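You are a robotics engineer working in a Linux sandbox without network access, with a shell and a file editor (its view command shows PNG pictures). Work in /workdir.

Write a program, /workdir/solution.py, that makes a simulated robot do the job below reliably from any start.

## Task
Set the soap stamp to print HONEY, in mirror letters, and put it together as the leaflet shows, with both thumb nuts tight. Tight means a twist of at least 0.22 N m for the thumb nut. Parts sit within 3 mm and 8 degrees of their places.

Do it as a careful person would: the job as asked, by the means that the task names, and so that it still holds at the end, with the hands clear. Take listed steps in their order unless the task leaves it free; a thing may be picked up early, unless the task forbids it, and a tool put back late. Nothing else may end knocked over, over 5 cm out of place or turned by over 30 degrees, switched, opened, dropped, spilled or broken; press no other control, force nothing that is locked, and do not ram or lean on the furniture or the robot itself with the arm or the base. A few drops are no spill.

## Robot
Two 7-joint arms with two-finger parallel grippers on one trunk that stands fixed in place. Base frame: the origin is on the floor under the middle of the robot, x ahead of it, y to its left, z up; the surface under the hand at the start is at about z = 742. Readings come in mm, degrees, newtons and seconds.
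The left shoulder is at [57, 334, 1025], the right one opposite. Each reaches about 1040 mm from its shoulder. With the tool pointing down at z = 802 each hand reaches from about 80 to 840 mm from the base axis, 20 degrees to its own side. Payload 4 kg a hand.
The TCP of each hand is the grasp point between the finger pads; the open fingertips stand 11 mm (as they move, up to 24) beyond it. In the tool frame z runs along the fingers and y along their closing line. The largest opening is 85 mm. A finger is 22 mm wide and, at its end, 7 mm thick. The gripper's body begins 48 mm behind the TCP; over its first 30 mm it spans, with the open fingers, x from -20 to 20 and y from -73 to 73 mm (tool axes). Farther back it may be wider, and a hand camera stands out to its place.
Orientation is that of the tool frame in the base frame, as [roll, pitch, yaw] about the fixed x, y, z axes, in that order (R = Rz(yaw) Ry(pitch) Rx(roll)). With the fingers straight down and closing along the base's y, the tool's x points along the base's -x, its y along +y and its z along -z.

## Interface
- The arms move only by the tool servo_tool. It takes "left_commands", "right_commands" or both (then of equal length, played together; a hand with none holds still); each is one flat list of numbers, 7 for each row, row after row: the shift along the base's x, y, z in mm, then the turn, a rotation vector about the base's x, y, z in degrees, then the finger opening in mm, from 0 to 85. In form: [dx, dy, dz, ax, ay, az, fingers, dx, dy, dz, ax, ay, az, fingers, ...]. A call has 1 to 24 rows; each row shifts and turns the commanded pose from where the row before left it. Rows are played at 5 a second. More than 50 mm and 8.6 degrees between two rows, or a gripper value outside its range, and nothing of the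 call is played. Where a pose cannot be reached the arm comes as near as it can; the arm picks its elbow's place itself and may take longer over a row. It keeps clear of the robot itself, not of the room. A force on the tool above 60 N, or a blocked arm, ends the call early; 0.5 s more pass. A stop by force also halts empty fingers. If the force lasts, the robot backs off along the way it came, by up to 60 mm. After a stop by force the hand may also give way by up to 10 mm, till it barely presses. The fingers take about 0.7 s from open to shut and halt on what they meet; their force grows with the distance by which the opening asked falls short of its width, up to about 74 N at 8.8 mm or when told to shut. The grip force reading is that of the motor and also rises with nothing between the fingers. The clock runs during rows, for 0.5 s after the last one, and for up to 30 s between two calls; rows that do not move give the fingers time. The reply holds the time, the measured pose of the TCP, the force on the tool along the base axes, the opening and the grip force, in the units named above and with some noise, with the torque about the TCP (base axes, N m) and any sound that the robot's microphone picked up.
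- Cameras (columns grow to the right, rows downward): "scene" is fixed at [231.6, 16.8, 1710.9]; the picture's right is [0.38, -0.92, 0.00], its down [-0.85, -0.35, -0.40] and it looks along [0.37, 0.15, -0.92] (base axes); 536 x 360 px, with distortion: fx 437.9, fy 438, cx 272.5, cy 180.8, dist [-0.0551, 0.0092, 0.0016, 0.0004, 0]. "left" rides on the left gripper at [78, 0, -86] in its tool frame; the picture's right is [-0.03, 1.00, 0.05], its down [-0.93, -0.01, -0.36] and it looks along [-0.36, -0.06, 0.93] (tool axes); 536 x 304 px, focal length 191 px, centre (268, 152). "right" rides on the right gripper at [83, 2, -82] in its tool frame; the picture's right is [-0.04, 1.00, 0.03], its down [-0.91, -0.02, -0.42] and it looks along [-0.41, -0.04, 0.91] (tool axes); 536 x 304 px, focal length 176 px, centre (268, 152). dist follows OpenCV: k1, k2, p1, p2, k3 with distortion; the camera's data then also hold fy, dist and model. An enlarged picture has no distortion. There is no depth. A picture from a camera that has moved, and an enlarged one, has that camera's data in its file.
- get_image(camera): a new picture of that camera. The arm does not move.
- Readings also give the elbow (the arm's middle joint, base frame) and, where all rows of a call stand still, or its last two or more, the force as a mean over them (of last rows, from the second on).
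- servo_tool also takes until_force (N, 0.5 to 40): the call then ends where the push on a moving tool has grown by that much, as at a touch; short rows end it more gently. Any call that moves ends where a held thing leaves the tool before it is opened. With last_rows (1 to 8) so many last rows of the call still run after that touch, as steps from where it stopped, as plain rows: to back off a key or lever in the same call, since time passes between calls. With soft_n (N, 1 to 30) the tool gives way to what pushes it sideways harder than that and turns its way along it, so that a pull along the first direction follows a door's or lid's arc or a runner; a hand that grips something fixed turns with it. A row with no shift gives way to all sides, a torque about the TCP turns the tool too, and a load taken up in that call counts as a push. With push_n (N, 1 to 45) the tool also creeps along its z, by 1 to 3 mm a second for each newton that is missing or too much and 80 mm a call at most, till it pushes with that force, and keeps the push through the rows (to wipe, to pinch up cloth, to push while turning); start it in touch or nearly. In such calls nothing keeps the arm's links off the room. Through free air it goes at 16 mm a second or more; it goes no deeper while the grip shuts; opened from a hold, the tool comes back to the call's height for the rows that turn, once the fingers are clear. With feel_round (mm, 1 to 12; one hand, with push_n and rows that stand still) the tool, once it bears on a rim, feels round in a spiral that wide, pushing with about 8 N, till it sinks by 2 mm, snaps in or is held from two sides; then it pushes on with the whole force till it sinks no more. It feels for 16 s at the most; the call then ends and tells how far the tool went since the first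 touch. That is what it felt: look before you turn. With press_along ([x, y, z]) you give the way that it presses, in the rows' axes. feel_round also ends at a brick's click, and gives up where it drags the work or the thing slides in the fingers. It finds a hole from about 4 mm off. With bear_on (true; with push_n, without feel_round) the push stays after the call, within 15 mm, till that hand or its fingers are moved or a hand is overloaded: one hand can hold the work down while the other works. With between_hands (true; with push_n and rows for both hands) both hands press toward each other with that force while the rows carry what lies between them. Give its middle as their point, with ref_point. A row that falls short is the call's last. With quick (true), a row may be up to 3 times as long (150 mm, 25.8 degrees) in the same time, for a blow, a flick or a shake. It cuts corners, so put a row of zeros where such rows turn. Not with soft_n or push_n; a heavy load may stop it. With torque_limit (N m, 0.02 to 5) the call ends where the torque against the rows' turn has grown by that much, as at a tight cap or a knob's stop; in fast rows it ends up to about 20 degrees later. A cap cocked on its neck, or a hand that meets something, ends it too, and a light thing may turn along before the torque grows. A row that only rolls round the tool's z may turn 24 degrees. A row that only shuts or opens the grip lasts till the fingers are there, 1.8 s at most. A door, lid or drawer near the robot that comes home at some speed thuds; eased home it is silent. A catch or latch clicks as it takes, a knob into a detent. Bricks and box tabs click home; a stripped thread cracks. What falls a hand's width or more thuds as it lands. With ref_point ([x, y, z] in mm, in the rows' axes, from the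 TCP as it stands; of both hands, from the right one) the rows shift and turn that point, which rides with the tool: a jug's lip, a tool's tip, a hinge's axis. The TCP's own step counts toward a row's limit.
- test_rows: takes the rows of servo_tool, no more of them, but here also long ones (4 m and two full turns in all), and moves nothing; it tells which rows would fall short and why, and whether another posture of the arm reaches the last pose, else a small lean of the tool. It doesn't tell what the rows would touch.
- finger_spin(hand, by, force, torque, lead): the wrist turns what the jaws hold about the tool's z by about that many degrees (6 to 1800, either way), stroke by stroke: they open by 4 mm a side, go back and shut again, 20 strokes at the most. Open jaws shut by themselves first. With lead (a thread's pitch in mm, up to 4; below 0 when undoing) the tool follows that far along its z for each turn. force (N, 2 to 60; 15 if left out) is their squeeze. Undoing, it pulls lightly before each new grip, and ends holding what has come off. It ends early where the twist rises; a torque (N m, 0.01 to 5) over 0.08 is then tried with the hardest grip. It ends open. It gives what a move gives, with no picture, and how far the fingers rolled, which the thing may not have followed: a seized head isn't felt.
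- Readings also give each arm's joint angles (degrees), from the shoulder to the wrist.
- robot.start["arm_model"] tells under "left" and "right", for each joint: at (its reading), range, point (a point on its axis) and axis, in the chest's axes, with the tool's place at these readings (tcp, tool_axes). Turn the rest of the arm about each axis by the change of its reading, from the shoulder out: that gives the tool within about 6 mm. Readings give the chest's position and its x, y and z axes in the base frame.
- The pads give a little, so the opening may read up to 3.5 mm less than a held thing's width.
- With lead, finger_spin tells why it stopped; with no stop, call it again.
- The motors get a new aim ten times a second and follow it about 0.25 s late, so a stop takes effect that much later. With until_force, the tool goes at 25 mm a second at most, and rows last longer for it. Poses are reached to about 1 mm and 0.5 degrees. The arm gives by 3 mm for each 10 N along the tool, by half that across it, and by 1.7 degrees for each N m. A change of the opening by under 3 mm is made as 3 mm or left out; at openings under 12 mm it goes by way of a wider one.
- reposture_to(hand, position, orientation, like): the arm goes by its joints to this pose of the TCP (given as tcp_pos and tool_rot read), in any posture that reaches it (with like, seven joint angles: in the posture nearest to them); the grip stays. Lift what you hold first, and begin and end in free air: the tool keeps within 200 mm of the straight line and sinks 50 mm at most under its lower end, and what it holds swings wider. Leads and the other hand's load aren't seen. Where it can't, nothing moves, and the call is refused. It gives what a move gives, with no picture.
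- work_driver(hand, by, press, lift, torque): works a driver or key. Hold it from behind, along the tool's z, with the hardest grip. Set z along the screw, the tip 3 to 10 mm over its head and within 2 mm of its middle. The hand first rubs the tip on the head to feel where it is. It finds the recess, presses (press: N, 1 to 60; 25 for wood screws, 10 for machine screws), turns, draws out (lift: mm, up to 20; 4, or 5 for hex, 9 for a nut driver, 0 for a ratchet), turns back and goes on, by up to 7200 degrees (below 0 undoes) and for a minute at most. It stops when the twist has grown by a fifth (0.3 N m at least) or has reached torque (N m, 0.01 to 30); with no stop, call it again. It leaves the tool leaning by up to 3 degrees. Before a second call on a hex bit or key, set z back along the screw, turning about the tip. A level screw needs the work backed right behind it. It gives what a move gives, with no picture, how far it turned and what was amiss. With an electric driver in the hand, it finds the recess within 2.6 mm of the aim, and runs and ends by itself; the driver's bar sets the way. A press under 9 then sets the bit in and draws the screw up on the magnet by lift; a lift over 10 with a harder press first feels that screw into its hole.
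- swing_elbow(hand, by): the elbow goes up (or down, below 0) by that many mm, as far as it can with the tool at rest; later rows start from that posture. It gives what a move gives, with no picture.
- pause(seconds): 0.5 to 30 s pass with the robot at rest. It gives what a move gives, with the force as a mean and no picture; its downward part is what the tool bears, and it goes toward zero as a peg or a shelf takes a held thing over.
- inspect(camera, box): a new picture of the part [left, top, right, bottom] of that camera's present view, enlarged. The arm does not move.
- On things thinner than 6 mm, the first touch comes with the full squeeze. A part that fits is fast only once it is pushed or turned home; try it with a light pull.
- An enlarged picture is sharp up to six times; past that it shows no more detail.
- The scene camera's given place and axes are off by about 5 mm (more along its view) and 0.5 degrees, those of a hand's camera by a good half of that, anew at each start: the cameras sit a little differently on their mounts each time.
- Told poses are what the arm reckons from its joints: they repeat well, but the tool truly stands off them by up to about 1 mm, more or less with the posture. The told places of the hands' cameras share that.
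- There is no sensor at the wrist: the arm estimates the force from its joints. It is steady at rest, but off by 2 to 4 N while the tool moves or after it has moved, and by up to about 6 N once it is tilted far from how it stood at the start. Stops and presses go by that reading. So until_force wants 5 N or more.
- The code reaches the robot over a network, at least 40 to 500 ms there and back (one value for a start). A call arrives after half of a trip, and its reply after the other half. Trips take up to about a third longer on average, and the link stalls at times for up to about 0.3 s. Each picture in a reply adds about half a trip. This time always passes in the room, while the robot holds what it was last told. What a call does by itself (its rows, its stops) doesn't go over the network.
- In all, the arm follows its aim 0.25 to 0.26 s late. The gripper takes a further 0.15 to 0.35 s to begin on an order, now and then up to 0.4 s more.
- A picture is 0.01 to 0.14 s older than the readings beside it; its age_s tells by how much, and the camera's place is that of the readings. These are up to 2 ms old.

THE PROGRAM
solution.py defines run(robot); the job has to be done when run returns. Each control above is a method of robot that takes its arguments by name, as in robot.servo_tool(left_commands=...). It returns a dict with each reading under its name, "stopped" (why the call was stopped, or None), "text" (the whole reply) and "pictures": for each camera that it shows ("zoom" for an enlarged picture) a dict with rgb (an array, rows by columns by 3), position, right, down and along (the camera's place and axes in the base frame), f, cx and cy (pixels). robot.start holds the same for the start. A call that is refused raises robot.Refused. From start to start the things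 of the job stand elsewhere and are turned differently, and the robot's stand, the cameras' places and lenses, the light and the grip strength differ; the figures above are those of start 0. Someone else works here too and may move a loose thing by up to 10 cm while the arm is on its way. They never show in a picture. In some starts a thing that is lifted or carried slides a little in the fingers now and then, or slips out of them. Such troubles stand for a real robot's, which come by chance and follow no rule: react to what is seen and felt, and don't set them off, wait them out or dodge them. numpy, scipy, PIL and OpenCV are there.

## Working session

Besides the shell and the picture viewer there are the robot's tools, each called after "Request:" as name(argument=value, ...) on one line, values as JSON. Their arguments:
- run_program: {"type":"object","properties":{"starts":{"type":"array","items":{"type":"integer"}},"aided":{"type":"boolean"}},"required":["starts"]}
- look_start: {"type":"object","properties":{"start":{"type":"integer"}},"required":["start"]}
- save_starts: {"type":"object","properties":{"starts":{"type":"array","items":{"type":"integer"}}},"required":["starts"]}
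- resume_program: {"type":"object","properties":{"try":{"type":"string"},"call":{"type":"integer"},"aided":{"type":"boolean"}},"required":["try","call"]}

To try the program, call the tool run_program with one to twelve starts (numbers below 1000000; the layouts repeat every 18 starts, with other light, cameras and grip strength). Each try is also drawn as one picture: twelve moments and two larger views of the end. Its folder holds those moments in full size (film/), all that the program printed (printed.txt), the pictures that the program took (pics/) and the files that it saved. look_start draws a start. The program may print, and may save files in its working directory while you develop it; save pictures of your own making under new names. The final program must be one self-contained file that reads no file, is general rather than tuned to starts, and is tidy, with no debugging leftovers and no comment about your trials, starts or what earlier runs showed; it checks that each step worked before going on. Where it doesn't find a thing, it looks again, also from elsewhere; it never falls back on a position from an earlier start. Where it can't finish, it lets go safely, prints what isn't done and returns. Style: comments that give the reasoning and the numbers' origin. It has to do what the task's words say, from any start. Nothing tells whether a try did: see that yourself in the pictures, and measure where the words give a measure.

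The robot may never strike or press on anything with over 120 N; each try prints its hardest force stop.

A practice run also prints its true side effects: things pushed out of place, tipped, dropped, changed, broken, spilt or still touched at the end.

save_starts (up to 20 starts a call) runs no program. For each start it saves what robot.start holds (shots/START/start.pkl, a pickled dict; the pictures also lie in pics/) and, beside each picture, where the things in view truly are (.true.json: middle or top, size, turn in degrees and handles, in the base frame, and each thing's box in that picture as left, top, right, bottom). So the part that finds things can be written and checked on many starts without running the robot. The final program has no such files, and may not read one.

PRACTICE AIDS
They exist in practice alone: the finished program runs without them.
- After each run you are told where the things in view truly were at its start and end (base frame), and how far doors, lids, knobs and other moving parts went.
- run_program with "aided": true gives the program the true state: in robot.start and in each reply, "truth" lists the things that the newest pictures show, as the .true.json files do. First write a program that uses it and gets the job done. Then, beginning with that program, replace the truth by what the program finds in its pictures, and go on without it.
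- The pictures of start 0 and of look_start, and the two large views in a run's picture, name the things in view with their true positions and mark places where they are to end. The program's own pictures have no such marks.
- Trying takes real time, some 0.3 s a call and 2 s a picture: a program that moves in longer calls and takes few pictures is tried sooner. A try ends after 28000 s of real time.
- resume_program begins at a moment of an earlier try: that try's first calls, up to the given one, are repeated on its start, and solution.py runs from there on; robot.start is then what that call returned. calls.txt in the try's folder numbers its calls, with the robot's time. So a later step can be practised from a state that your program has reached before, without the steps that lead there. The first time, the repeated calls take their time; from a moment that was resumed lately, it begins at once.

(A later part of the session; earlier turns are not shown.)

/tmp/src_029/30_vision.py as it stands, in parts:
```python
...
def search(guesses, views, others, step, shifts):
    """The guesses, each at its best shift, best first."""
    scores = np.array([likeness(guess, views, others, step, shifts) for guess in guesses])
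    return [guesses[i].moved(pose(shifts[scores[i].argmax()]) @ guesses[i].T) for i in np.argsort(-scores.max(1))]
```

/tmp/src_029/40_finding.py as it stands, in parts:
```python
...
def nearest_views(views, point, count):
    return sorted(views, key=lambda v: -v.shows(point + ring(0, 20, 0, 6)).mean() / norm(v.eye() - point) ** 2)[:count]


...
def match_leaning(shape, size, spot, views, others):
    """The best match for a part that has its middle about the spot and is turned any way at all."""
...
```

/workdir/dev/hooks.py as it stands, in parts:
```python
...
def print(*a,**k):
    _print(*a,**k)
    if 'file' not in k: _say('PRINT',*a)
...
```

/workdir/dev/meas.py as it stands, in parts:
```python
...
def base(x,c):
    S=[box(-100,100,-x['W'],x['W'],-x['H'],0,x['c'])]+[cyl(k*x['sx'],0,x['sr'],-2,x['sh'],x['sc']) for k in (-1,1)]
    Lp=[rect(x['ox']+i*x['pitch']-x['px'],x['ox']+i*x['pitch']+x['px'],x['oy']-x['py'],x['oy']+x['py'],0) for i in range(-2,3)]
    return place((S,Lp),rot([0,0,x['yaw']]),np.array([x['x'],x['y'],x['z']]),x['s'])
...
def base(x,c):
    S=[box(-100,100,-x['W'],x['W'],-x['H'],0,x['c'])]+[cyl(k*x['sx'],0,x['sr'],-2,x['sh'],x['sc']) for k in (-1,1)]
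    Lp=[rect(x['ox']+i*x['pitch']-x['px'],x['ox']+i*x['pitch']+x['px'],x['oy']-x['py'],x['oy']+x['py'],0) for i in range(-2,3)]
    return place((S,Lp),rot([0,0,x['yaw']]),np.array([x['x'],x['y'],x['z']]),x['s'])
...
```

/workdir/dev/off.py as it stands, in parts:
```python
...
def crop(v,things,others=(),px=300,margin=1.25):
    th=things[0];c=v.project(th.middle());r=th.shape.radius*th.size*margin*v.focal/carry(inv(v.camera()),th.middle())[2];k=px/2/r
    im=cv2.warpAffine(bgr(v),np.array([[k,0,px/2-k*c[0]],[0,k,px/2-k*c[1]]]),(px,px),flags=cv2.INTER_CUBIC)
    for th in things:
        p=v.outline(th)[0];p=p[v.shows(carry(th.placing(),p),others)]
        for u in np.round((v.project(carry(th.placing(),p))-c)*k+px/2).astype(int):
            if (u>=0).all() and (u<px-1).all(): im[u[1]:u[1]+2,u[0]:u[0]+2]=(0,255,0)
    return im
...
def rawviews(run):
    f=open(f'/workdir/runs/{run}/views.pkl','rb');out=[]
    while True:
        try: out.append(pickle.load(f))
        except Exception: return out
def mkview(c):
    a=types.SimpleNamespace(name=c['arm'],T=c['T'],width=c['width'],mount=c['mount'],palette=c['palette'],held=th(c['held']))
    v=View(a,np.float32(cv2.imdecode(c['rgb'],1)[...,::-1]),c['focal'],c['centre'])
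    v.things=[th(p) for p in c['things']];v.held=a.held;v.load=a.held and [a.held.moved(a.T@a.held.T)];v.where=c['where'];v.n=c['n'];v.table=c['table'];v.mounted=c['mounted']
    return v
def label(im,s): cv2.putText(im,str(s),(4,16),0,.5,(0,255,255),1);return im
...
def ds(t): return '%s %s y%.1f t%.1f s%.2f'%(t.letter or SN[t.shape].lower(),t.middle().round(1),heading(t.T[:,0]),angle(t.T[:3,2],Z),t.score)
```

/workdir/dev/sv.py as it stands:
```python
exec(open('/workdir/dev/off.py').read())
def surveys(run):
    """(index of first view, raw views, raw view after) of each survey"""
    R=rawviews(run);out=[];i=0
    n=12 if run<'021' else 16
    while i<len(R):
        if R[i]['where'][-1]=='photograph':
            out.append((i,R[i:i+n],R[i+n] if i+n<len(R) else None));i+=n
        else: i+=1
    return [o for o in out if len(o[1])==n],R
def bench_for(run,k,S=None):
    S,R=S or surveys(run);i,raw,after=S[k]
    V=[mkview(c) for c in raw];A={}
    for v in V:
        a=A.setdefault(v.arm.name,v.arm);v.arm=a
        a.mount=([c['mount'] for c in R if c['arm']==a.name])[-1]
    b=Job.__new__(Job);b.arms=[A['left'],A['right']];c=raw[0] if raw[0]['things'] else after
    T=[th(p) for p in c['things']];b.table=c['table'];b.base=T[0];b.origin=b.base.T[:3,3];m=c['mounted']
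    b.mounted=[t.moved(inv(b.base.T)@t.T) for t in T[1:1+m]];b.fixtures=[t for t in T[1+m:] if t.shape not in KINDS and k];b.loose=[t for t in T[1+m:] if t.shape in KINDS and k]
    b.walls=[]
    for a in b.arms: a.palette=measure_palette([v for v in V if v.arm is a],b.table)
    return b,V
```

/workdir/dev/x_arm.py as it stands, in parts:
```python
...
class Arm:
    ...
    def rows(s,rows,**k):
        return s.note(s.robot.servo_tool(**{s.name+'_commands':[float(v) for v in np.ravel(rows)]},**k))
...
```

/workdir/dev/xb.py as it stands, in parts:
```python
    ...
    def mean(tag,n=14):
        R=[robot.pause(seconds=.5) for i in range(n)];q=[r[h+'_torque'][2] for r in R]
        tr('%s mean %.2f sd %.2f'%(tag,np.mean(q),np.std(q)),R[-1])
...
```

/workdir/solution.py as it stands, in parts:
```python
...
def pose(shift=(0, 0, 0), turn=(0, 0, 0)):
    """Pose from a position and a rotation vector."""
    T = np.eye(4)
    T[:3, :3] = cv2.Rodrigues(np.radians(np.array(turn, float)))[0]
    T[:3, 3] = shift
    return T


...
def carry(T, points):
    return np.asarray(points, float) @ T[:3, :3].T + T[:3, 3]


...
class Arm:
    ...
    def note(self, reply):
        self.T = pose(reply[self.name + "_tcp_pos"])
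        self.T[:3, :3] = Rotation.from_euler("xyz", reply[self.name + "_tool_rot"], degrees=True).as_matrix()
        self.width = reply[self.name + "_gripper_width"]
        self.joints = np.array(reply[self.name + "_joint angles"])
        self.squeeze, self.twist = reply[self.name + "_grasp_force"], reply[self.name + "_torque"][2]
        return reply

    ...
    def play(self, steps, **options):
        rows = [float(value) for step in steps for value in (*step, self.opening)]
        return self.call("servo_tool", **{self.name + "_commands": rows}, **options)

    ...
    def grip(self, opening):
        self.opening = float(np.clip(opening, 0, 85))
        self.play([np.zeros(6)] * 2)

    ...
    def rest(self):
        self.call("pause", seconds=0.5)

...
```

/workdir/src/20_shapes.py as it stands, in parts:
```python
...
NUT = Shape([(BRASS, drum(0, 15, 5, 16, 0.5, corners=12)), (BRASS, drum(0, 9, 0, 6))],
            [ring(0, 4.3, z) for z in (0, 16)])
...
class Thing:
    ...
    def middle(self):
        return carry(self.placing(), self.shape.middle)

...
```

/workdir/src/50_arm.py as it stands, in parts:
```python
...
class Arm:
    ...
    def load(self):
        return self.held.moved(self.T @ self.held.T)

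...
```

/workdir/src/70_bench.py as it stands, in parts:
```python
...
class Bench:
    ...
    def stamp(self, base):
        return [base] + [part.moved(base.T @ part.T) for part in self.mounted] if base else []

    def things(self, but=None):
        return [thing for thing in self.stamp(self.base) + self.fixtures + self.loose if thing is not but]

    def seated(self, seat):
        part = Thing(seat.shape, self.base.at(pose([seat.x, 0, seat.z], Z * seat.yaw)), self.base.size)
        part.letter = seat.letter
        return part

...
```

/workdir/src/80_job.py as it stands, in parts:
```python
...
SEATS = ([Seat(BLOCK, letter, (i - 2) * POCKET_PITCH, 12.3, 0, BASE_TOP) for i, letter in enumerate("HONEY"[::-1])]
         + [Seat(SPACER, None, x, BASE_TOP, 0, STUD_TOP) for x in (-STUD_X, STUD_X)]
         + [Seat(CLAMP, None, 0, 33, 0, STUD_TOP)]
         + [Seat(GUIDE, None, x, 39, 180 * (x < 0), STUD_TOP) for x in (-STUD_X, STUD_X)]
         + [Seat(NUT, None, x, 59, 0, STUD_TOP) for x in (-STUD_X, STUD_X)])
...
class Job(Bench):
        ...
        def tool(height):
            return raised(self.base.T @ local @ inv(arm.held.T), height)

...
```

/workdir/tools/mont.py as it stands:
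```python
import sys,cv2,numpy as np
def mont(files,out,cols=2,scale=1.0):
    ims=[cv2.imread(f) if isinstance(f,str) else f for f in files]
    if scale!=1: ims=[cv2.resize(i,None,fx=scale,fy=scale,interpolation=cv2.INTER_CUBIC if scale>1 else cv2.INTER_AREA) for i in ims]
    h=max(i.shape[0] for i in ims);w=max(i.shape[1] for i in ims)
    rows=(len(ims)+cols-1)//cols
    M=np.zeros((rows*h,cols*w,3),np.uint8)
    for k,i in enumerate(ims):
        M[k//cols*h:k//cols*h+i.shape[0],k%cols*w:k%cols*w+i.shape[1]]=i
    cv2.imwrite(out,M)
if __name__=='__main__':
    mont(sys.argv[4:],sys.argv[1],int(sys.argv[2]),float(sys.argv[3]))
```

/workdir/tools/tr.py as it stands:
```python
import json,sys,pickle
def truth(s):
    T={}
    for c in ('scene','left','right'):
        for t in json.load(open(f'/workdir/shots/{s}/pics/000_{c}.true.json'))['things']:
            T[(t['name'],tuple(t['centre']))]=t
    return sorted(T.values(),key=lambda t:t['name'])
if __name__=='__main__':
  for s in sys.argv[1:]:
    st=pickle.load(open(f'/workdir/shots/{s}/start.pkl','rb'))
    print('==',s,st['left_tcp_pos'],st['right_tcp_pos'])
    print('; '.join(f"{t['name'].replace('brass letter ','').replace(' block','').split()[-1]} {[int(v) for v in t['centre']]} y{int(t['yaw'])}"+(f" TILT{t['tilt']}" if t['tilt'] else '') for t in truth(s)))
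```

```bash
cd /workdir && awk -F'[[ ]' '/^\[/{n=$2} n>=770&&n<=1430' runs/035_start66/log.txt | grep -v "^    [a-mo-zKL][a-z_]* \[" | cut -c1-190; cat > dev/g4.py <<'EOF'
exec(open('/workdir/dev/off.py').read())
R=rawviews(sys.argv[1]);ims=[]
for i in map(int,sys.argv[2:]):
    v=mkview(R[i]);N=(v.load or [])+sorted([t for t in v.things if t.shape is NUT],key=lambda t:norm(t.middle()-v.tool[:3,3]))
    ims.append(label(crop(v,N[:1]+[v.things[0]],px=380,margin=2.2),'%d %s'%(i,v.where[-1])))
while len(ims)%4: ims.append(0*ims[0])
cv2.imwrite('/tmp/a.png',np.vstack([np.hstack(ims[i:i+4]) for i in range(0,len(ims),4)]))
EOF
python dev/g4.py 035_start66 117 118 119 120 121 138 139 140 141 143 144 145
```

```text
[774 930 v113]   SLIDE [-0.3  0.5] r-0.3
[774 930 v113]   BASE d [-0.1  0.   0.1]
[781 940 v113]   LOWER 12 short 0.8 [0.2 0.3] F [-0.8, -1.6, 7.3]
[790 951 v115]   SEEN guide [662.3  66.6 790.8] y-96.5 t0.0 s0.65 d [-0.2 -0.3  0. ]
[790 951 v115]   SITS True [-0.   0.1  0. ]
[790 951 v115]   SITS True [-0.   0.1  0. ]
[790 951 v115] PLAN left nut [620.4   1.9 746.3] y78.0 t0.0 s0.81 -> nut [677.9 208.  809.7] y143.7 t0.0 s0.00 w30.3 tilt 0/0 tip [0.  0.  8.4] final
[798 968 v117]   SEEN nut [619.8   2.3 746.3] y80.8 t0.0 s0.79 d [-0.6  0.4  2.8]
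[805 980 v118]   HOLD w30.4/30.3 off [-0.9  0.2  0.4] r-0.1
[815 988 v119]   SLIDE [-0. -0.] r0.0
[815 988 v119]   SEEK d [-1.8  0.4 -0.3] 4.00 max 2.4
[821 993 v120]   SLIDE [ 0.  -0.2] r-0.3
[821 993 v120]   BASE d [-0.8  0.2  0.2]
[826 1000 v120]   LOWER 12 short -0.0 [-0.1  0.4] F [-0.3, 2.2, 8.6]
[832 1008 v121]   LOW examine nut [0.31]
[832 1008 v121] PRINT Looking again: the thumb nut is not where it should be.
[1013 1104 v137]   SEEK d [-0.7  1.1  0.1] 3.30 max 1.6
[1013 1104 v137]   LEANING [898.   422.   755.57] nut [890.5 422.8 752.8] y-13.7 t101.2 s0.15
[1013 1104 v137]   LEANING [876.   410.   755.57] nut [875.9 414.1 754. ] y137.0 t56.3 s0.18
[1013 1104 v137]   LEANING [882.   418.   775.57] nut [880.2 421.3 763.4] y-20.3 t103.4 s0.18
[1013 1104 v137]   LEANING [862.   406.   775.57] nut [860.8 415.1 786.3] y24.9 t91.0 s0.18
[1013 1104 v137]   LEANING [866.   414.   795.57] nut [867.5 417.2 780. ] y-63.8 t106.4 s0.16
[1013 1104 v137] STOCK table 739.6 size 1.046 wall 722
    nut [ 620.1 -218.8  756.3] y-7.2 t0.0 s0.75
    nut [681.5 209.5 805.2] y142.0 t0.0 s0.27
[1013 1104 v137]   SITS False [ 5.5  0.1 -4.5]
[1013 1104 v137] PLAN right nut [ 620.1 -218.8  756.3] y-7.2 t0.0 s0.75 -> nut [450.    0.  747.9] y90.0 t0.0 s0.75 w30.3 tilt 0/0 tip [0.  0.  8.4] 
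[1020 1143 v139]   SEEN nut [ 621.4 -218.4  756.3] y-8.4 t0.0 s0.58 d [ 1.3  0.5 -1.2]
[1027 1154 v140]   HOLD w30.4/30.3 off [0.2 0.2 0.7] r0.5
[1033 1163 v141]   SLIDE [-0. -0.] r0.0
[1041 1176 v141]   reply servo_tool {'until_force': 6} stopped in row 5 (right hand): force | 
[1041 1176 v141]   LOWER 6 short 1.0 [0.2 0.1] F [2.4, -0.9, 2.3]
[1049 1186 v143]   SEEN nut [450.1  -0.5 747.9] y89.7 t0.0 s0.75 d [-0.  -0.5  0.1]
[1049 1186 v143]   SITS False [ 5.5  0.1 -4.5]
[1049 1186 v143] PLAN left nut [450.1  -0.5 747.9] y119.7 t0.0 s0.75 -> nut [675.9 209.4 809.7] y174.0 t0.0 s0.00 w30.3 tilt 0/0 tip [ 0.   0.  13.6] final
[1057 1202 v145]   SEEN nut [448.7   0.1 747.9] y119.5 t0.0 s0.76 d [-1.5  0.6 -0.2]
[1062 1212 v145] PRINT Looking again: the fingers did not close squarely on the thumb nut.
[1244 1314 v161]   SEEK d [-0.9 -0.   0.6] 3.17 max 2.1
[1244 1314 v161]   LEANING [696.   208.   795.57] nut [682.6 209.  809.6] y169.2 t141.9 s0.44
[1244 1314 v161] STOCK table 739.6 size 1.046 wall 722
    nut [465.   69.3 746.9] y-0.5 t0.0 s0.81
    nut [682.6 209.  809.6] y169.2 t141.9 s0.44
[1244 1314 v161]   SITS False [ 8.4 -0.4 -0.1]
[1244 1314 v161] PRINT Looking again: no hand can take the thumb nut to its place.
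[1424 1438 v177]   SEEK d [ 0.4  0.1 -0.1] 3.23 max 0.6
[1424 1438 v177] STOCK table 739.6 size 1.046 wall 722
    nut [465.   69.2 746.6] y-0.4 t0.0 s0.82
    nut [682.3 209.3 810.3] y168.0 t141.9 s0.47
[1424 1438 v177]   SITS False [ 7.5 -0.2  0.6]
[1424 1438 v177] PRINT Looking again: no hand can take the thumb nut to its place.
```

View /tmp/a.png

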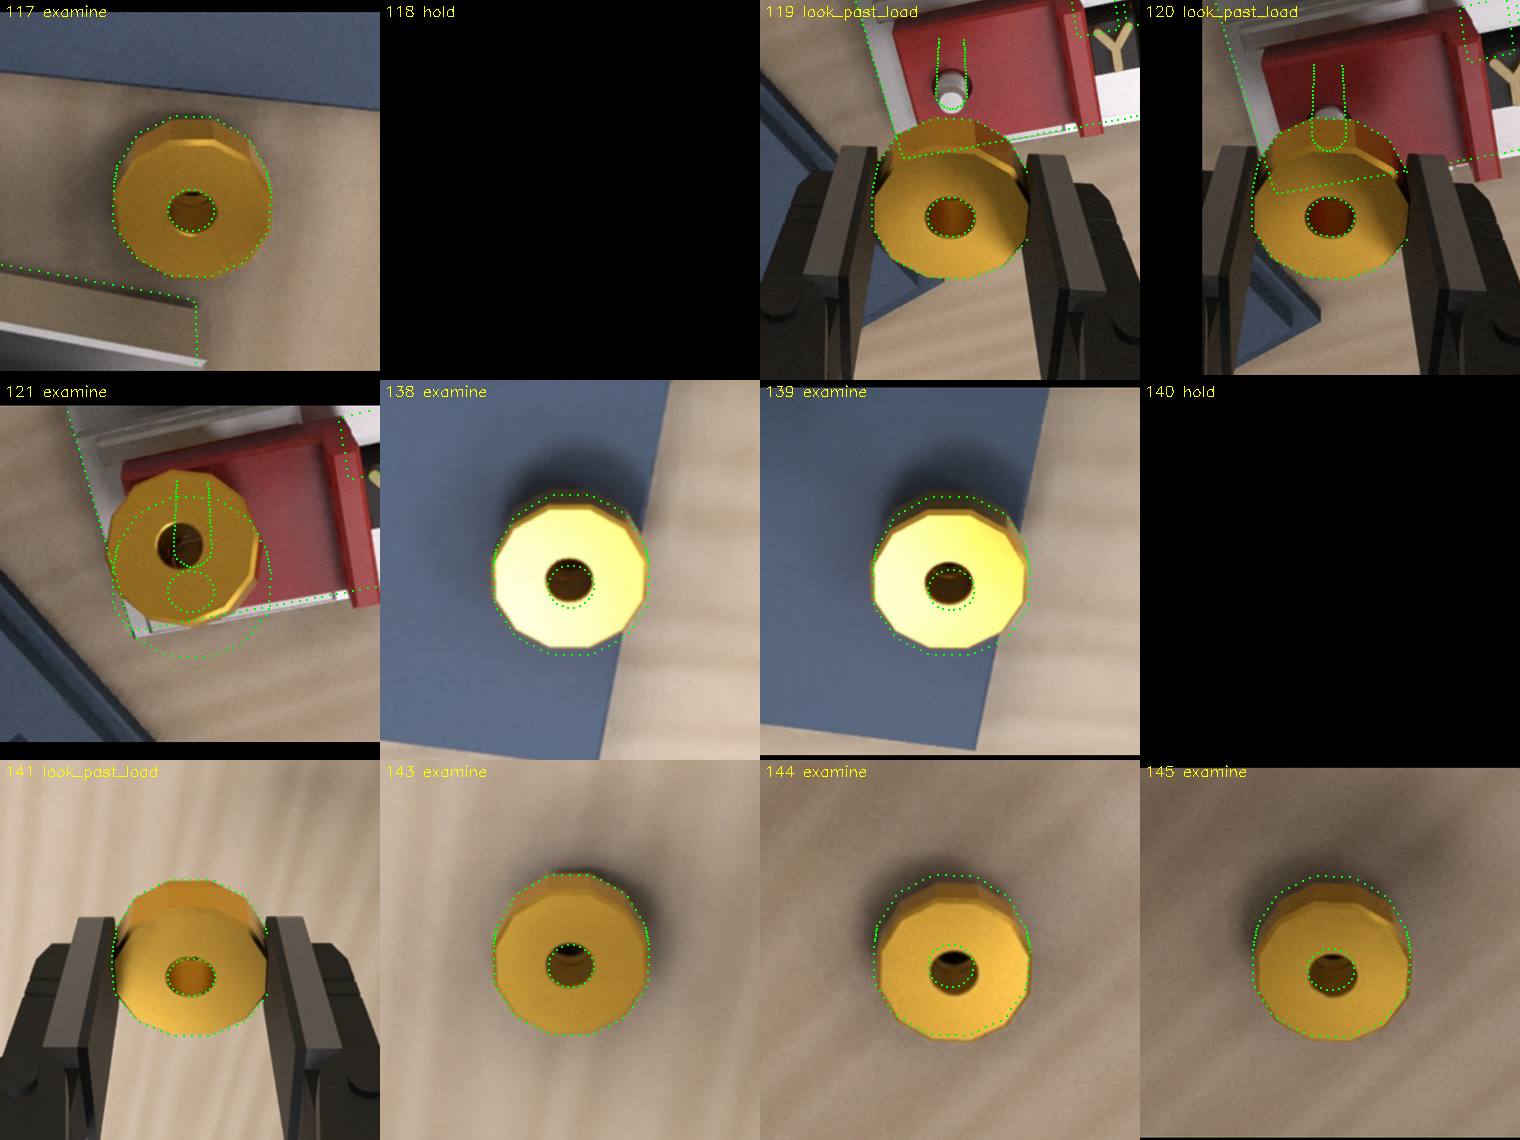

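```bash
cd /workdir && cat > dev/g5.py <<'EOF'
exec(open('/workdir/dev/sv.py').read())
run='035_start66'
st,L=pickle.load(open(f'runs/{run}/rec.pkl','rb'))
for n,name,k,r in L:
    if 816<=n<=831: print(n,name,{a:b for a,b in k.items() if 'comm' not in a},r['left_tcp_pos'],r['left_tool_rot'],r['left_wrist_force'],r['left_torque'],r['left_gripper_width'],r['stopped'])
S=surveys(run);ims=[]
for k in (1,2):
    b,V=bench_for(run,k,S);seat=b.seated(SEATS[10]);print(ds(b.base),ds(seat));fixed=b.stamp(b.base)+b.fixtures
    t0=time.time();p=match_leaning(NUT,b.base.size,seat.middle(),V,fixed);print(ds(p),p.T[:3,2],time.time()-t0)
    ims+=[crop(v,[p],px=380,margin=2.2) for v in nearest_views(V,p.middle(),4)]
cv2.imwrite('/tmp/a.png',np.vstack([np.hstack(ims[i:i+4]) for i in range(0,len(ims),4)]))
EOF
python dev/g5.py
```

```text
816 servo_tool {} [678.2, 207.8, 845.0] [179.7, -0.1, -21.4] [-0.4, 2.4, -1.1] [-0.21, -0.11, 0.12] 30.4 None
817 pause {'seconds': 0.5} [678.2, 207.8, 844.7] [179.7, 0.0, -21.4] [-0.9, 2.2, -0.4] [-0.16, -0.12, 0.11] 30.4 None
822 servo_tool {} [678.5, 208.4, 838.6] [-179.7, -0.6, -21.0] [1.0, 1.7, -0.2] [-0.28, 0.19, 0.09] 30.4 None
823 servo_tool {} [678.2, 208.1, 837.9] [-179.8, -0.6, -21.0] [0.3, 3.5, -0.5] [-0.6, 0.07, 0.11] 30.4 None
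824 servo_tool {} [677.3, 208.0, 837.8] [179.6, 0.0, -21.0] [-1.5, 3.7, -1.7] [-0.63, -0.18, 0.16] 30.4 None
825 servo_tool {'until_force': 12} [678.8, 208.0, 838.4] [-179.9, -0.5, -21.0] [0.6, 0.9, 0.9] [-0.2, -0.04, 0.32] 30.4 None
826 servo_tool {'until_force': 12} [677.5, 208.5, 833.1] [-179.8, -0.7, -21.0] [-0.3, 2.2, 8.6] [-0.3, 0.22, 0.04] 30.4 None
827 servo_tool {} [677.5, 208.6, 833.0] [-179.8, -0.5, -21.0] [1.0, 2.9, -1.0] [-0.35, 0.18, 0.03] 38.4 None
828 servo_tool {} [676.5, 208.1, 861.8] [-179.8, -0.6, -21.0] [0.8, 2.9, 1.7] [-0.27, 0.1, 0.15] 38.4 None
829 servo_tool {} [677.3, 208.5, 867.8] [-179.8, -0.5, -21.0] [-1.2, 0.7, 0.1] [0.16, -0.3, 0.19] 38.4 None
830 servo_tool {} [677.4, 208.7, 867.0] [-179.8, -0.5, -21.0] [0.7, 2.7, 0.2] [-0.17, 0.08, 0.22] 68.4 None
831 pause {'seconds': 0.5} [677.4, 208.7, 867.0] [-179.8, -0.5, -21.0] [0.8, 2.8, 0.3] [-0.18, 0.1, 0.23] 68.4 None
base [668.6 131.3 771. ] y-96.1 t0.0 s3.22 nut [676.9 208.2 809.7] y-96.1 t0.0 s0.00
nut [679.4 209.4 805.8] y134.8 t37.2 s0.73 [ 0.6  -0.02  0.8 ] 6.319131851196289
base [667.9 132.4 771. ] y-96.0 t0.0 s3.30 nut [675.9 209.4 809.7] y-96.0 t0.0 s0.00
nut [679.4 209.2 805.5] y170.0 t36.6 s0.70 [ 0.6  -0.03  0.8 ] 6.443598985671997
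```

View /tmp/a.png

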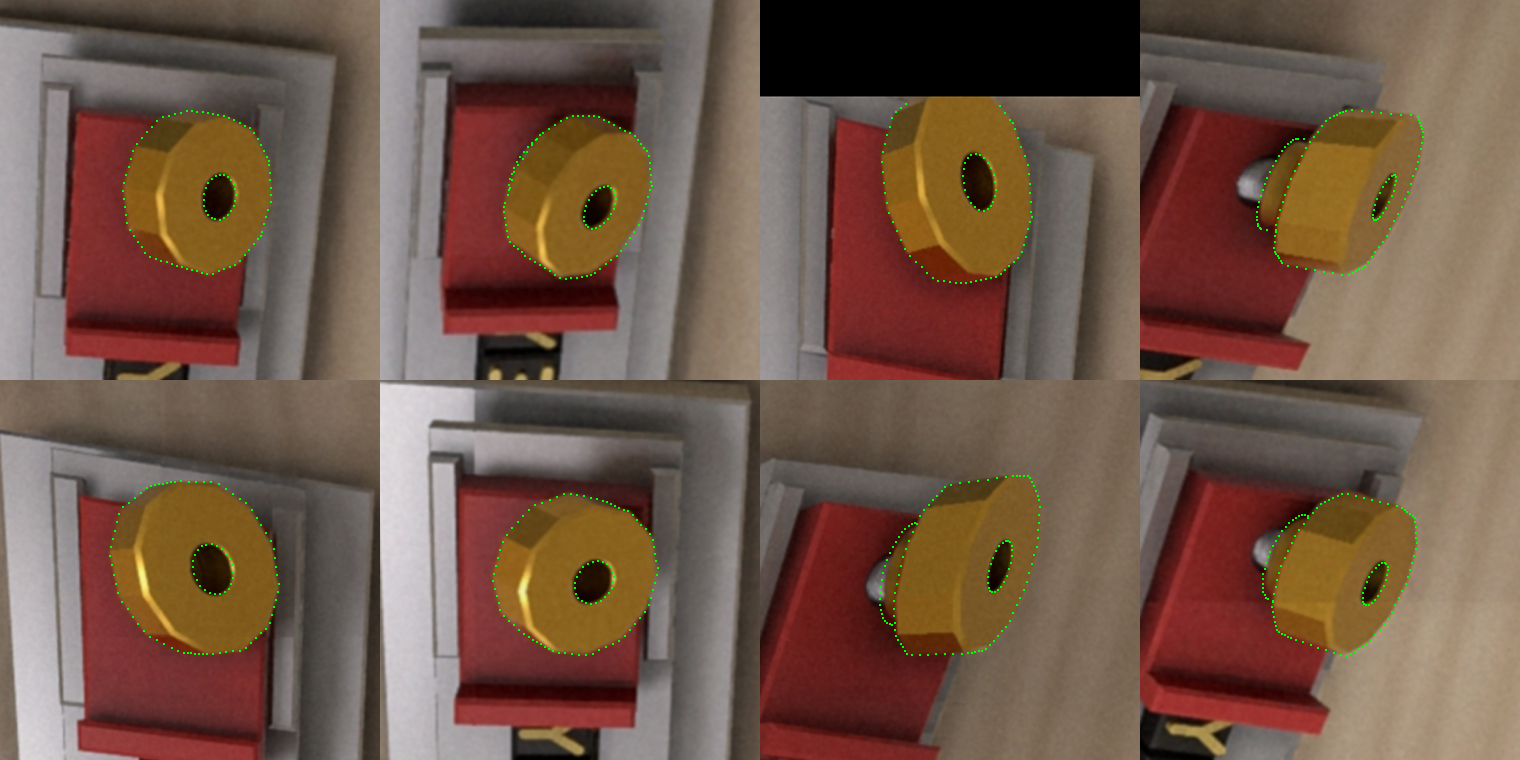

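```bash
cd /workdir && cat > dev/e1.py <<'EOF'

np.set_printoptions(precision=2,suppress=True)
def show(robot,tag):
    r=robot.get_image(camera='left');T=r['truth']
    b=[t for t in T if 'base' in t['name']][0];n=min([t for t in T if 'nut' in t['name']],key=lambda t:abs(t['centre'][1]-r['left_tcp_pos'][1]) if 'left_tcp_pos' in r else -t['centre'][2])
    s=b['size'][0]/200;stud=min([carry(pose(b['centre'],Z*b['yaw']),[x*s,0,0]) for x in(-74,74)],key=lambda p:norm(p-n['centre']))
    print(tag,'nut-stud',np.array(n['centre'])-stud,'tilt',n['tilt'],'yaw',n['yaw'],'base',b['centre'],b['yaw'])
def mkarm(robot,opening):
    arm=Arm.__new__(Arm);arm.robot,arm.name,arm.side,arm.held,arm.opening=robot,'left',1,None,opening;arm.note(robot.start);return arm
EOF
cat src/*.py dev/e1.py > solution.py; cat >> solution.py <<'EOF'
def run(robot):
    arm=mkarm(robot,23.3);show(robot,'held')
    arm.grip(38.4);show(robot,'open');arm.rest();show(robot,'rest')
    for i in range(3): arm.play([np.r_[0,0,5,0,0,0]]);show(robot,'up')
EOF
```

```text
(no output)
```

Request:
resume_program(try="035_start66", call=826, aided=true)

```text
start 66: the program ran to its end; ended at 1009 s after 11 calls; force stops 0; side effects: the hand isn't clear of stamp nut0; picture: runs/036_start66/film.png
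truly, at the start (base frame, mm): stamp base middle [669.0, 132.0, 771.0], turned -97.0 degrees; brass letter h block middle [760.0, 385.0, 747.0], turned -2.0 degrees; brass letter o block middle [740.0, 272.0, 758.0], turned 121.0 degrees; brass letter n block middle [515.0, 383.0, 750.0], turned 21.0 degrees; brass letter e block middle [684.0, 265.0, 758.0], turned -98.0 degrees; brass letter y block middle [587.0, 217.0, 751.0], turned 3.0 degrees; window clamp middle [753.0, -123.0, 764.0], turned 100.0 degrees; black spacer middle [599.0, -73.0, 754.0], turned 87.0 degrees; red bar guide middle [674.0, -72.0, 758.0], turned 178.0 degrees; black spacer middle [780.0, 23.0, 747.0], turned 112.0 degrees; red bar guide middle [610.0, -146.0, 758.0], turned -169.0 degrees; thumb nut middle [621.0, 2.0, 748.0], turned 81.0 degrees; thumb nut middle [621.0, -218.0, 756.0], turned -8.0 degrees; brass letter l block middle [590.0, 331.0, 767.0], turned 108.0 degrees; brass letter k block middle [577.0, 371.0, 767.0], turned -72.0 degrees; type board middle [628.0, 365.0, 748.0], turned -72.0 degrees
truly, at the end (base frame, mm): stamp base middle [670.0, 132.0, 771.0], turned -97.0 degrees; brass letter h block middle [666.0, 101.0, 772.0], turned -97.0 degrees; brass letter o block middle [668.0, 116.0, 772.0], turned 83.0 degrees; brass letter n block middle [670.0, 132.0, 772.0], turned 83.0 degrees; brass letter e block middle [672.0, 147.0, 772.0], turned -97.0 degrees; brass letter y block middle [674.0, 163.0, 772.0], turned -97.0 degrees; window clamp middle [670.0, 132.0, 781.0], turned 83.0 degrees; black spacer middle [661.0, 55.0, 769.0], turned 96.0 degrees; red bar guide middle [678.0, 196.0, 792.0], turned 84.0 degrees; red bar guide middle [663.0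, 67.0, 792.0], turned -97.0 degrees; thumb nut middle [679.0, 209.0, 812.0], turned 144.0 degrees; thumb nut middle [621.0, -218.0, 756.0], turned -8.0 degrees; brass letter l block middle [590.0, 331.0, 767.0], turned 108.0 degrees; type board middle [628.0, 365.0, 748.0], turned -72.0 degrees; brass letter k block middle [577.0, 371.0, 767.0], turned -72.0 degrees; stamp leaflet middle [927.0, 232.0, 883.0], turned -90.0 degrees
held nut-stud [-0.42  0.25 41.  ] tilt 0 yaw 145.0 base [670.0, 132.0, 771.0] -97.0
open nut-stud [-0.42  0.25 41.  ] tilt 0 yaw 144.0 base [670.0, 132.0, 771.0] -97.0
rest nut-stud [-0.42  0.25 41.  ] tilt 0 yaw 144.0 base [670.0, 132.0, 771.0] -97.0
up nut-stud [-0.42  0.25 41.  ] tilt 0 yaw 144.0 base [670.0, 132.0, 771.0] -97.0
up nut-stud [-0.42  0.25 41.  ] tilt 0 yaw 144.0 base [670.0, 132.0, 771.0] -97.0
up nut-stud [-0.42  0.25 41.  ] tilt 0 yaw 144.0 base [670.0, 132.0, 771.0] -97.0
```

```bash
cd /workdir && cat src/*.py dev/e1.py > solution.py; python - <<'EOF'
import pickle
st,L=pickle.load(open('/workdir/runs/035_start66/rec.pkl','rb'))
C=[(n,name,k) for n,name,k,r in L if 827<=n<=831]
for c in C: print(str(c)[:200],len(c[2].get('left_commands',[]))//7)
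open('/workdir/solution.py','a').write(f'''
def run(robot):
    for n,name,k in {C!r}:
        r=getattr(robot,name)(**k);print(r['left_tcp_pos'],r['left_wrist_force'],r['left_gripper_width'])
        if n>827: show(robot,n)
''')
EOF
```

```text
(827, 'servo_tool', {'left_commands': [0.0, 0.0, 0.0, 0.0, 0.0, 0.0, 38.4, 0.0, 0.0, 0.0, 0.0, 0.0, 0.0, 38.4]}) 2
(828, 'servo_tool', {'left_commands': [0.0, 0.0, 5.833333333333333, 0.0, 0.0, 0.0, 38.4, 0.0, 0.0, 5.833333333333333, 0.0, 0.0, 0.0, 38.4, 0.0, 0.0, 5.833333333333333, 0.0, 0.0, 0.0, 38.4, 0.0, 0.0, 5 6
(829, 'servo_tool', {'left_commands': [0.5, 0.25, 3.1000000000000227, 0.017918397477265, 0.046679021324860154, 3.4082870340603485e-15, 38.4, 0.5, 0.25, 3.1000000000000227, 0.017918397477265, 0.0466790 2
(830, 'servo_tool', {'left_commands': [0.0, 0.0, 0.0, 0.0, 0.0, 0.0, 68.4, 0.0, 0.0, 0.0, 0.0, 0.0, 0.0, 68.4]}) 2
(831, 'pause', {'seconds': 0.5}) 0
```

Request:
resume_program(try="035_start66", call=826, aided=true)

```text
start 66: the program ran to its end; ended at 1011 s after 9 calls; force stops 0; side effects: none; picture: runs/037_start66/film.png
truly, at the start (base frame, mm): stamp base middle [669.0, 132.0, 771.0], turned -97.0 degrees; brass letter h block middle [760.0, 385.0, 747.0], turned -2.0 degrees; brass letter o block middle [740.0, 272.0, 758.0], turned 121.0 degrees; brass letter n block middle [515.0, 383.0, 750.0], turned 21.0 degrees; brass letter e block middle [684.0, 265.0, 758.0], turned -98.0 degrees; brass letter y block middle [587.0, 217.0, 751.0], turned 3.0 degrees; window clamp middle [753.0, -123.0, 764.0], turned 100.0 degrees; black spacer middle [599.0, -73.0, 754.0], turned 87.0 degrees; red bar guide middle [674.0, -72.0, 758.0], turned 178.0 degrees; black spacer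 middle [780.0, 23.0, 747.0], turned 112.0 degrees; red bar guide middle [610.0, -146.0, 758.0], turned -169.0 degrees; thumb nut middle [621.0, 2.0, 748.0], turned 81.0 degrees; thumb nut middle [621.0, -218.0, 756.0], turned -8.0 degrees; brass letter l block middle [590.0, 331.0, 767.0], turned 108.0 degrees; brass letter k block middle [577.0, 371.0, 767.0], turned -72.0 degrees; type board middle [628.0, 365.0, 748.0], turned -72.0 degrees
truly, at the end (base frame, mm): stamp base middle [670.0, 132.0, 771.0], turned -97.0 degrees; brass letter h block middle [666.0, 101.0, 772.0], turned -97.0 degrees; brass letter o block middle [668.0, 116.0, 772.0], turned 83.0 degrees; brass letter n block middle [670.0, 132.0, 772.0], turned 83.0 degrees; brass letter e block middle [672.0, 147.0, 772.0], turned -97.0 degrees; brass letter y block middle [674.0, 163.0, 772.0], turned -97.0 degrees; window clamp middle [670.0, 132.0, 781.0], turned 83.0 degrees; black spacer middle [661.0, 55.0, 769.0], turned 96.0 degrees; red bar guide middle [678.0, 196.0, 792.0], turned 84.0 degrees; red bar guide middle [663.0, 67.0, 792.0], turned -97.0 degrees; thumb nut middle [679.0, 209.0, 812.0], turned 145.0 degrees; thumb nut middle [621.0, -218.0, 756.0], turned -8.0 degrees; brass letter l block middle [590.0, 331.0, 767.0], turned 108.0 degrees; type board middle [628.0, 365.0, 748.0], turned -72.0 degrees; brass letter k block middle [577.0, 371.0, 767.0], turned -72.0 degrees; stamp leaflet middle [927.0, 232.0, 883.0], turned -90.0 degrees
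[677.5, 208.5, 833.4] [0.5, 1.4, 0.6] 38.4
[677.7, 207.9, 868.0] [0.2, 2.3, 0.3] 38.4
828 nut-stud [-0.42  0.25 41.  ] tilt 0 yaw 145.0 base [670.0, 132.0, 771.0] -97.0
[678.5, 208.5, 874.1] [-1.0, 2.4, 0.3] 38.4
829 nut-stud [-0.42  0.25 41.  ] tilt 0 yaw 145.0 base [670.0, 132.0, 771.0] -97.0
[678.5, 208.6, 874.1] [0.6, 3.2, 1.2] 68.4
830 nut-stud [-0.42  0.25 41.  ] tilt 0 yaw 145.0 base [670.0, 132.0, 771.0] -97.0
[678.5, 208.6, 874.2] [0.7, 3.3, 1.3] 68.4
831 nut-stud [-0.42  0.25 41.  ] tilt 0 yaw 145.0 base [670.0, 132.0, 771.0] -97.0
```

```bash
cd /workdir && rm -rf runs/*/pics; cat > dev/g6.py <<'EOF'
import re,glob,numpy as np,collections
np.set_printoptions(precision=2,suppress=True,linewidth=170)
H={'nut':8,'spacer':6.5,'guide':10,'clamp':5.5};rows=collections.defaultdict(list)
for d in sorted(glob.glob('/workdir/runs/02[5-9]*')+glob.glob('/workdir/runs/03[045]*')):
    try: L=open(d+'/log.txt').read().split('\n')
    except Exception: continue
    for i,l in enumerate(L):
        m=re.search(r'STOCK table (\S+) size (\S+)',l)
        if m: table,s=map(float,m.groups())
        m=re.search(r'PLAN (\w+) (\w+) \[(.*?)\] y\S+ t0.0 s\S+ -> .*tilt (\d+)/.*final',l)
        if m:
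            k=m[2] if m[2] in H else 'block';z=float(m[3].split()[2])-H.get(k,17.5)*s-table;sh=None;si=None
            for l2 in L[i+1:]:
                if 'PLAN' in l2 or 'STOCK' in l2: break
                q=re.search(r'LOWER 12 short (\S+)',l2)
                if q: sh=float(q[1])
                q=re.search(r'SEEN .* d \[(.*?)\]',l2)
                if q and sh is not None: si=np.hypot(*map(float,q[1].split()[:2]))
            if sh is not None:
                lv=min((0,8,20),key=lambda v:abs(z-v*s));rows[k,lv].append((z-lv*s,sh,si if si is not None else np.nan,int(d.split('start')[1])))
for k,r in sorted(rows.items()):
    r=np.array(r)
    if len(r)>4: print(k,len(r),'dz mean %.2f sd %.2f'%(r[:,0].mean(),r[:,0].std()),np.percentile(r[:,0],[0,100]),'short %.2f sd %.2f'%(r[:,1].mean(),r[:,1].std()),'slope %.2f r %.2f'%(np.polyfit(r[:,0],r[:,1],1)[0],np.corrcoef(r[:,0],r[:,1])[0,1]),'sd after %.2f'%(r[:,1]-r[:,0]).std(),'seen d',np.nanpercentile(r[:,2],[50,90,100]))
EOF
python dev/g6.py; grep -m1 -A16 STOCK runs/035_start66/log.txt; grep -E "SEEK|BASE d|LOWER 12|SITS|HOLD" runs/035_start66/log.txt | head -70 | uniq | awk '{$1=$2=$3="";printf "%s |",$0} /SITS/{print ""}' | sed 's/  */ /g'
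```

```text
('block', 0) 137 dz mean -0.79 sd 0.62 [-2.85  0.43] short -0.02 sd 0.68 slope 0.99 r 0.91 sd after 0.28 seen d [0.41 0.81 1.08]
('block', 8) 32 dz mean -1.00 sd 0.60 [-2.37  0.25] short -0.12 sd 0.71 slope 1.03 r 0.88 sd after 0.34 seen d [0.41 0.7  0.91]
('clamp', 20) 35 dz mean -1.07 sd 1.20 [-3.47  1.23] short 0.07 sd 0.70 slope -0.01 r -0.01 sd after 1.39 seen d [0.28 0.77 1.7 ]
('guide', 0) 12 dz mean -0.08 sd 0.23 [-0.82  0.07] short 0.88 sd 0.33 slope 0.81 r 0.55 sd after 0.28 seen d [0.72 1.56 1.63]
('guide', 8) 58 dz mean -0.67 sd 0.58 [-2.21  0.48] short 0.50 sd 0.87 slope 0.50 r 0.33 sd after 0.87 seen d [0.5  0.99 1.26]
('nut', 0) 22 dz mean -0.54 sd 0.64 [-1.67  0.27] short 0.59 sd 1.10 slope 1.03 r 0.60 sd after 0.88 seen d [0.5  1.36 1.64]
('nut', 8) 48 dz mean -1.01 sd 0.53 [-2.17 -0.06] short -0.44 sd 1.17 slope 1.23 r 0.56 sd after 0.98 seen d [0.51 1.23 1.7 ]
('spacer', 0) 9 dz mean -0.80 sd 0.26 [-1.3  -0.49] short 0.46 sd 0.47 slope 0.30 r 0.17 sd after 0.50 seen d [0.32 0.51 0.57]
('spacer', 8) 41 dz mean -0.47 sd 0.59 [-1.61  0.97] short -0.31 sd 0.57 slope 0.29 r 0.29 sd after 0.69 seen d [0.61 0.94 1.3 ]
[209 128 v21] STOCK table 739.6 size 1.046 wall 722
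    base [667.9 132.  771. ] y-96.5 t0.0 s0.00
    type_board [627.8 365.2 746.2] y-72.5 t0.0 s0.52
    fittings_board [ 680.2 -127.9  749.4] y-91.2 t0.0 s0.38
    leaflet [930.8 231.9 882.8] y-0.3 t0.0 s0.35
    clamp [ 753.  -123.1  762.8] y-79.9 t0.0 s0.46
    guide [672.6 -73.2 757.5] y178.6 t0.0 s0.75
    guide [ 609.  -147.2  758. ] y-169.0 t0.0 s0.71
    nut [620.4   1.9 746.3] y18.0 t0.0 s0.81
    nut [ 620.  -218.8  755.7] y-7.0 t0.0 s0.78
    O [739.4 272.4 757.4] y120.4 t0.0 s0.71
    E [682.8 265.4 757.6] y-97.5 t0.0 s0.65
    L [589.3 330.9 765.9] y107.6 t0.0 s0.64
    K [576.5 370.8 765.9] y-72.5 t0.0 s0.61
    block [585.6 217.  750.6] y3.6 t90.0 s0.59
    block [758.9 385.5 746.6] y62.8 t90.0 s0.54
    block [514.6 383.1 748.8] y-154.8 t104.7 s0.54
 HOLD w14.8/14.6 off [-0.7 0. -1. ] r-0.2 | HOLD w16.8/16.7 off [-1.1 -0.2 0.5] r-1.0 | SEEK d [-0.8 -0.2 -0. ] 0.83 max 0.9 | BASE d [-0.6 -0.2 -0.1] | LOWER 12 short 0.5 [0.8 0.4] F [-2.0, 2.0, 7.3] | SITS True [-0.1 0.2 0. ] |
 HOLD w16.8/16.7 off [-0. 0. 0.3] r-0.1 | SEEK d [-0.1 -0.2 0.2] 1.31 max 0.5 | BASE d [ 0.1 -0.2 0.1] | LOWER 12 short 0.7 [0.6 0.2] F [-0.7, 2.3, 5.0] | SITS True [0.4 0.4 0. ] |
 HOLD w22.8/23.0 off [-0.4 0.1 -0.1] r1.1 | HOLD w22.8/23.0 off [-0. 0. -0.4] r-0.1 | HOLD w16.8/16.7 off [-0.3 0.4 -0.2] r0.7 | SEEK d [-0.2 -0.1 0.1] 1.56 max 0.4 | BASE d [-0. 0.3 0.1] | LOWER 12 short 0.4 [0.6 0.3] F [-2.0, 2.2, 5.9] | SITS True [0.3 0.1 0. ] |
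 HOLD w16.8/16.7 off [-0.2 0.2 0.2] r-0.5 | SEEK d [-0.2 -0.1 -0.1] 1.38 max 0.4 | BASE d [ 0.2 0. -0.1] | LOWER 12 short 0.3 [ 0.4 -0.3] F [-3.1, 3.6, 6.2] | SITS True [ 0.1 -0.8 0. ] |
 HOLD w22.8/23.0 off [-0.6 0.1 0.8] r-0.4 | SEEK d [ 1.7 -0.2 -0.1] 1.89 max 2.0 | BASE d [-0.3 -0. 0. ] | LOWER 12 short -0.3 [ 0.2 -0.2] F [-0.3, 0.9, 5.4] | SITS True [ 0.2 -0. 0. ] |
 HOLD w20.4/20.9 off [-0.6 0.1 0.2] r0.3 | SEEK d [-1.8 -0.1 0.4] 3.01 max 2.5 | BASE d [-0. -0. -0.] | LOWER 12 short 0.2 [ 0.7 -0.5] F [-3.3, 3.8, 8.5] | SITS True [ 0.5 -0.5 0. ] |
 HOLD w20.8/20.9 off [-0.7 -0.1 0.4] r0.1 | SEEK d [ 0.1 -0.1 -0.3] 3.44 max 0.8 | BASE d [ 0.3 0. -0.3] | LOWER 12 short 1.1 [ 0.5 -0.3] F [0.9, 3.7, 7.9] | SITS True [-0.2 -0.4 0. ] |
 HOLD w52.4/52.3 off [0.3 0. 0.1] r0.3 | SEEK d [ 2.1 0.1 -0. ] 2.76 max 2.1 | BASE d [ 0. 0. -0.] | LOWER 12 short -0.3 [-0.1 0. ] F [-3.3, -0.1, 0.4] | SITS True [ 0.2 -0.1 0. ] |
 HOLD w37.6/37.7 off [-0.1 0. 0.2] r0.7 | SEEK d [-2. -0.5 0.3] 2.77 max 2.6 | BASE d [-0. -0. -0.] | LOWER 12 short 1.1 [ 0.9 -0. ] F [-1.7, 3.7, 6.7] | SITS True [-0.1 -0.5 0. ] |
 HOLD w37.6/37.7 off [-0.4 0.2 0.4] r0.3 | SEEK d [ 2. -0.1 0.1] 3.22 max 2.2 | BASE d [-0.1 0. 0.1] | LOWER 12 short 0.8 [0.2 0.3] F [-0.8, -1.6, 7.3] | SITS True [-0. 0.1 0. ] |
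 HOLD w30.4/30.3 off [-0.9 0.2 0.4] r-0.1 | SEEK d [-1.8 0.4 -0.3] 4.00 max 2.4 | BASE d [-0.8 0.2 0.2] | LOWER 12 short -0.0 [-0.1 0.4] F [-0.3, 2.2, 8.6] | SEEK d [-0.7 1.1 0.1] 3.30 max 1.6 | SITS False [ 5.5 0.1 -4.5] |
 HOLD w30.4/30.3 off [0.2 0.2 0.7] r0.5 |
```

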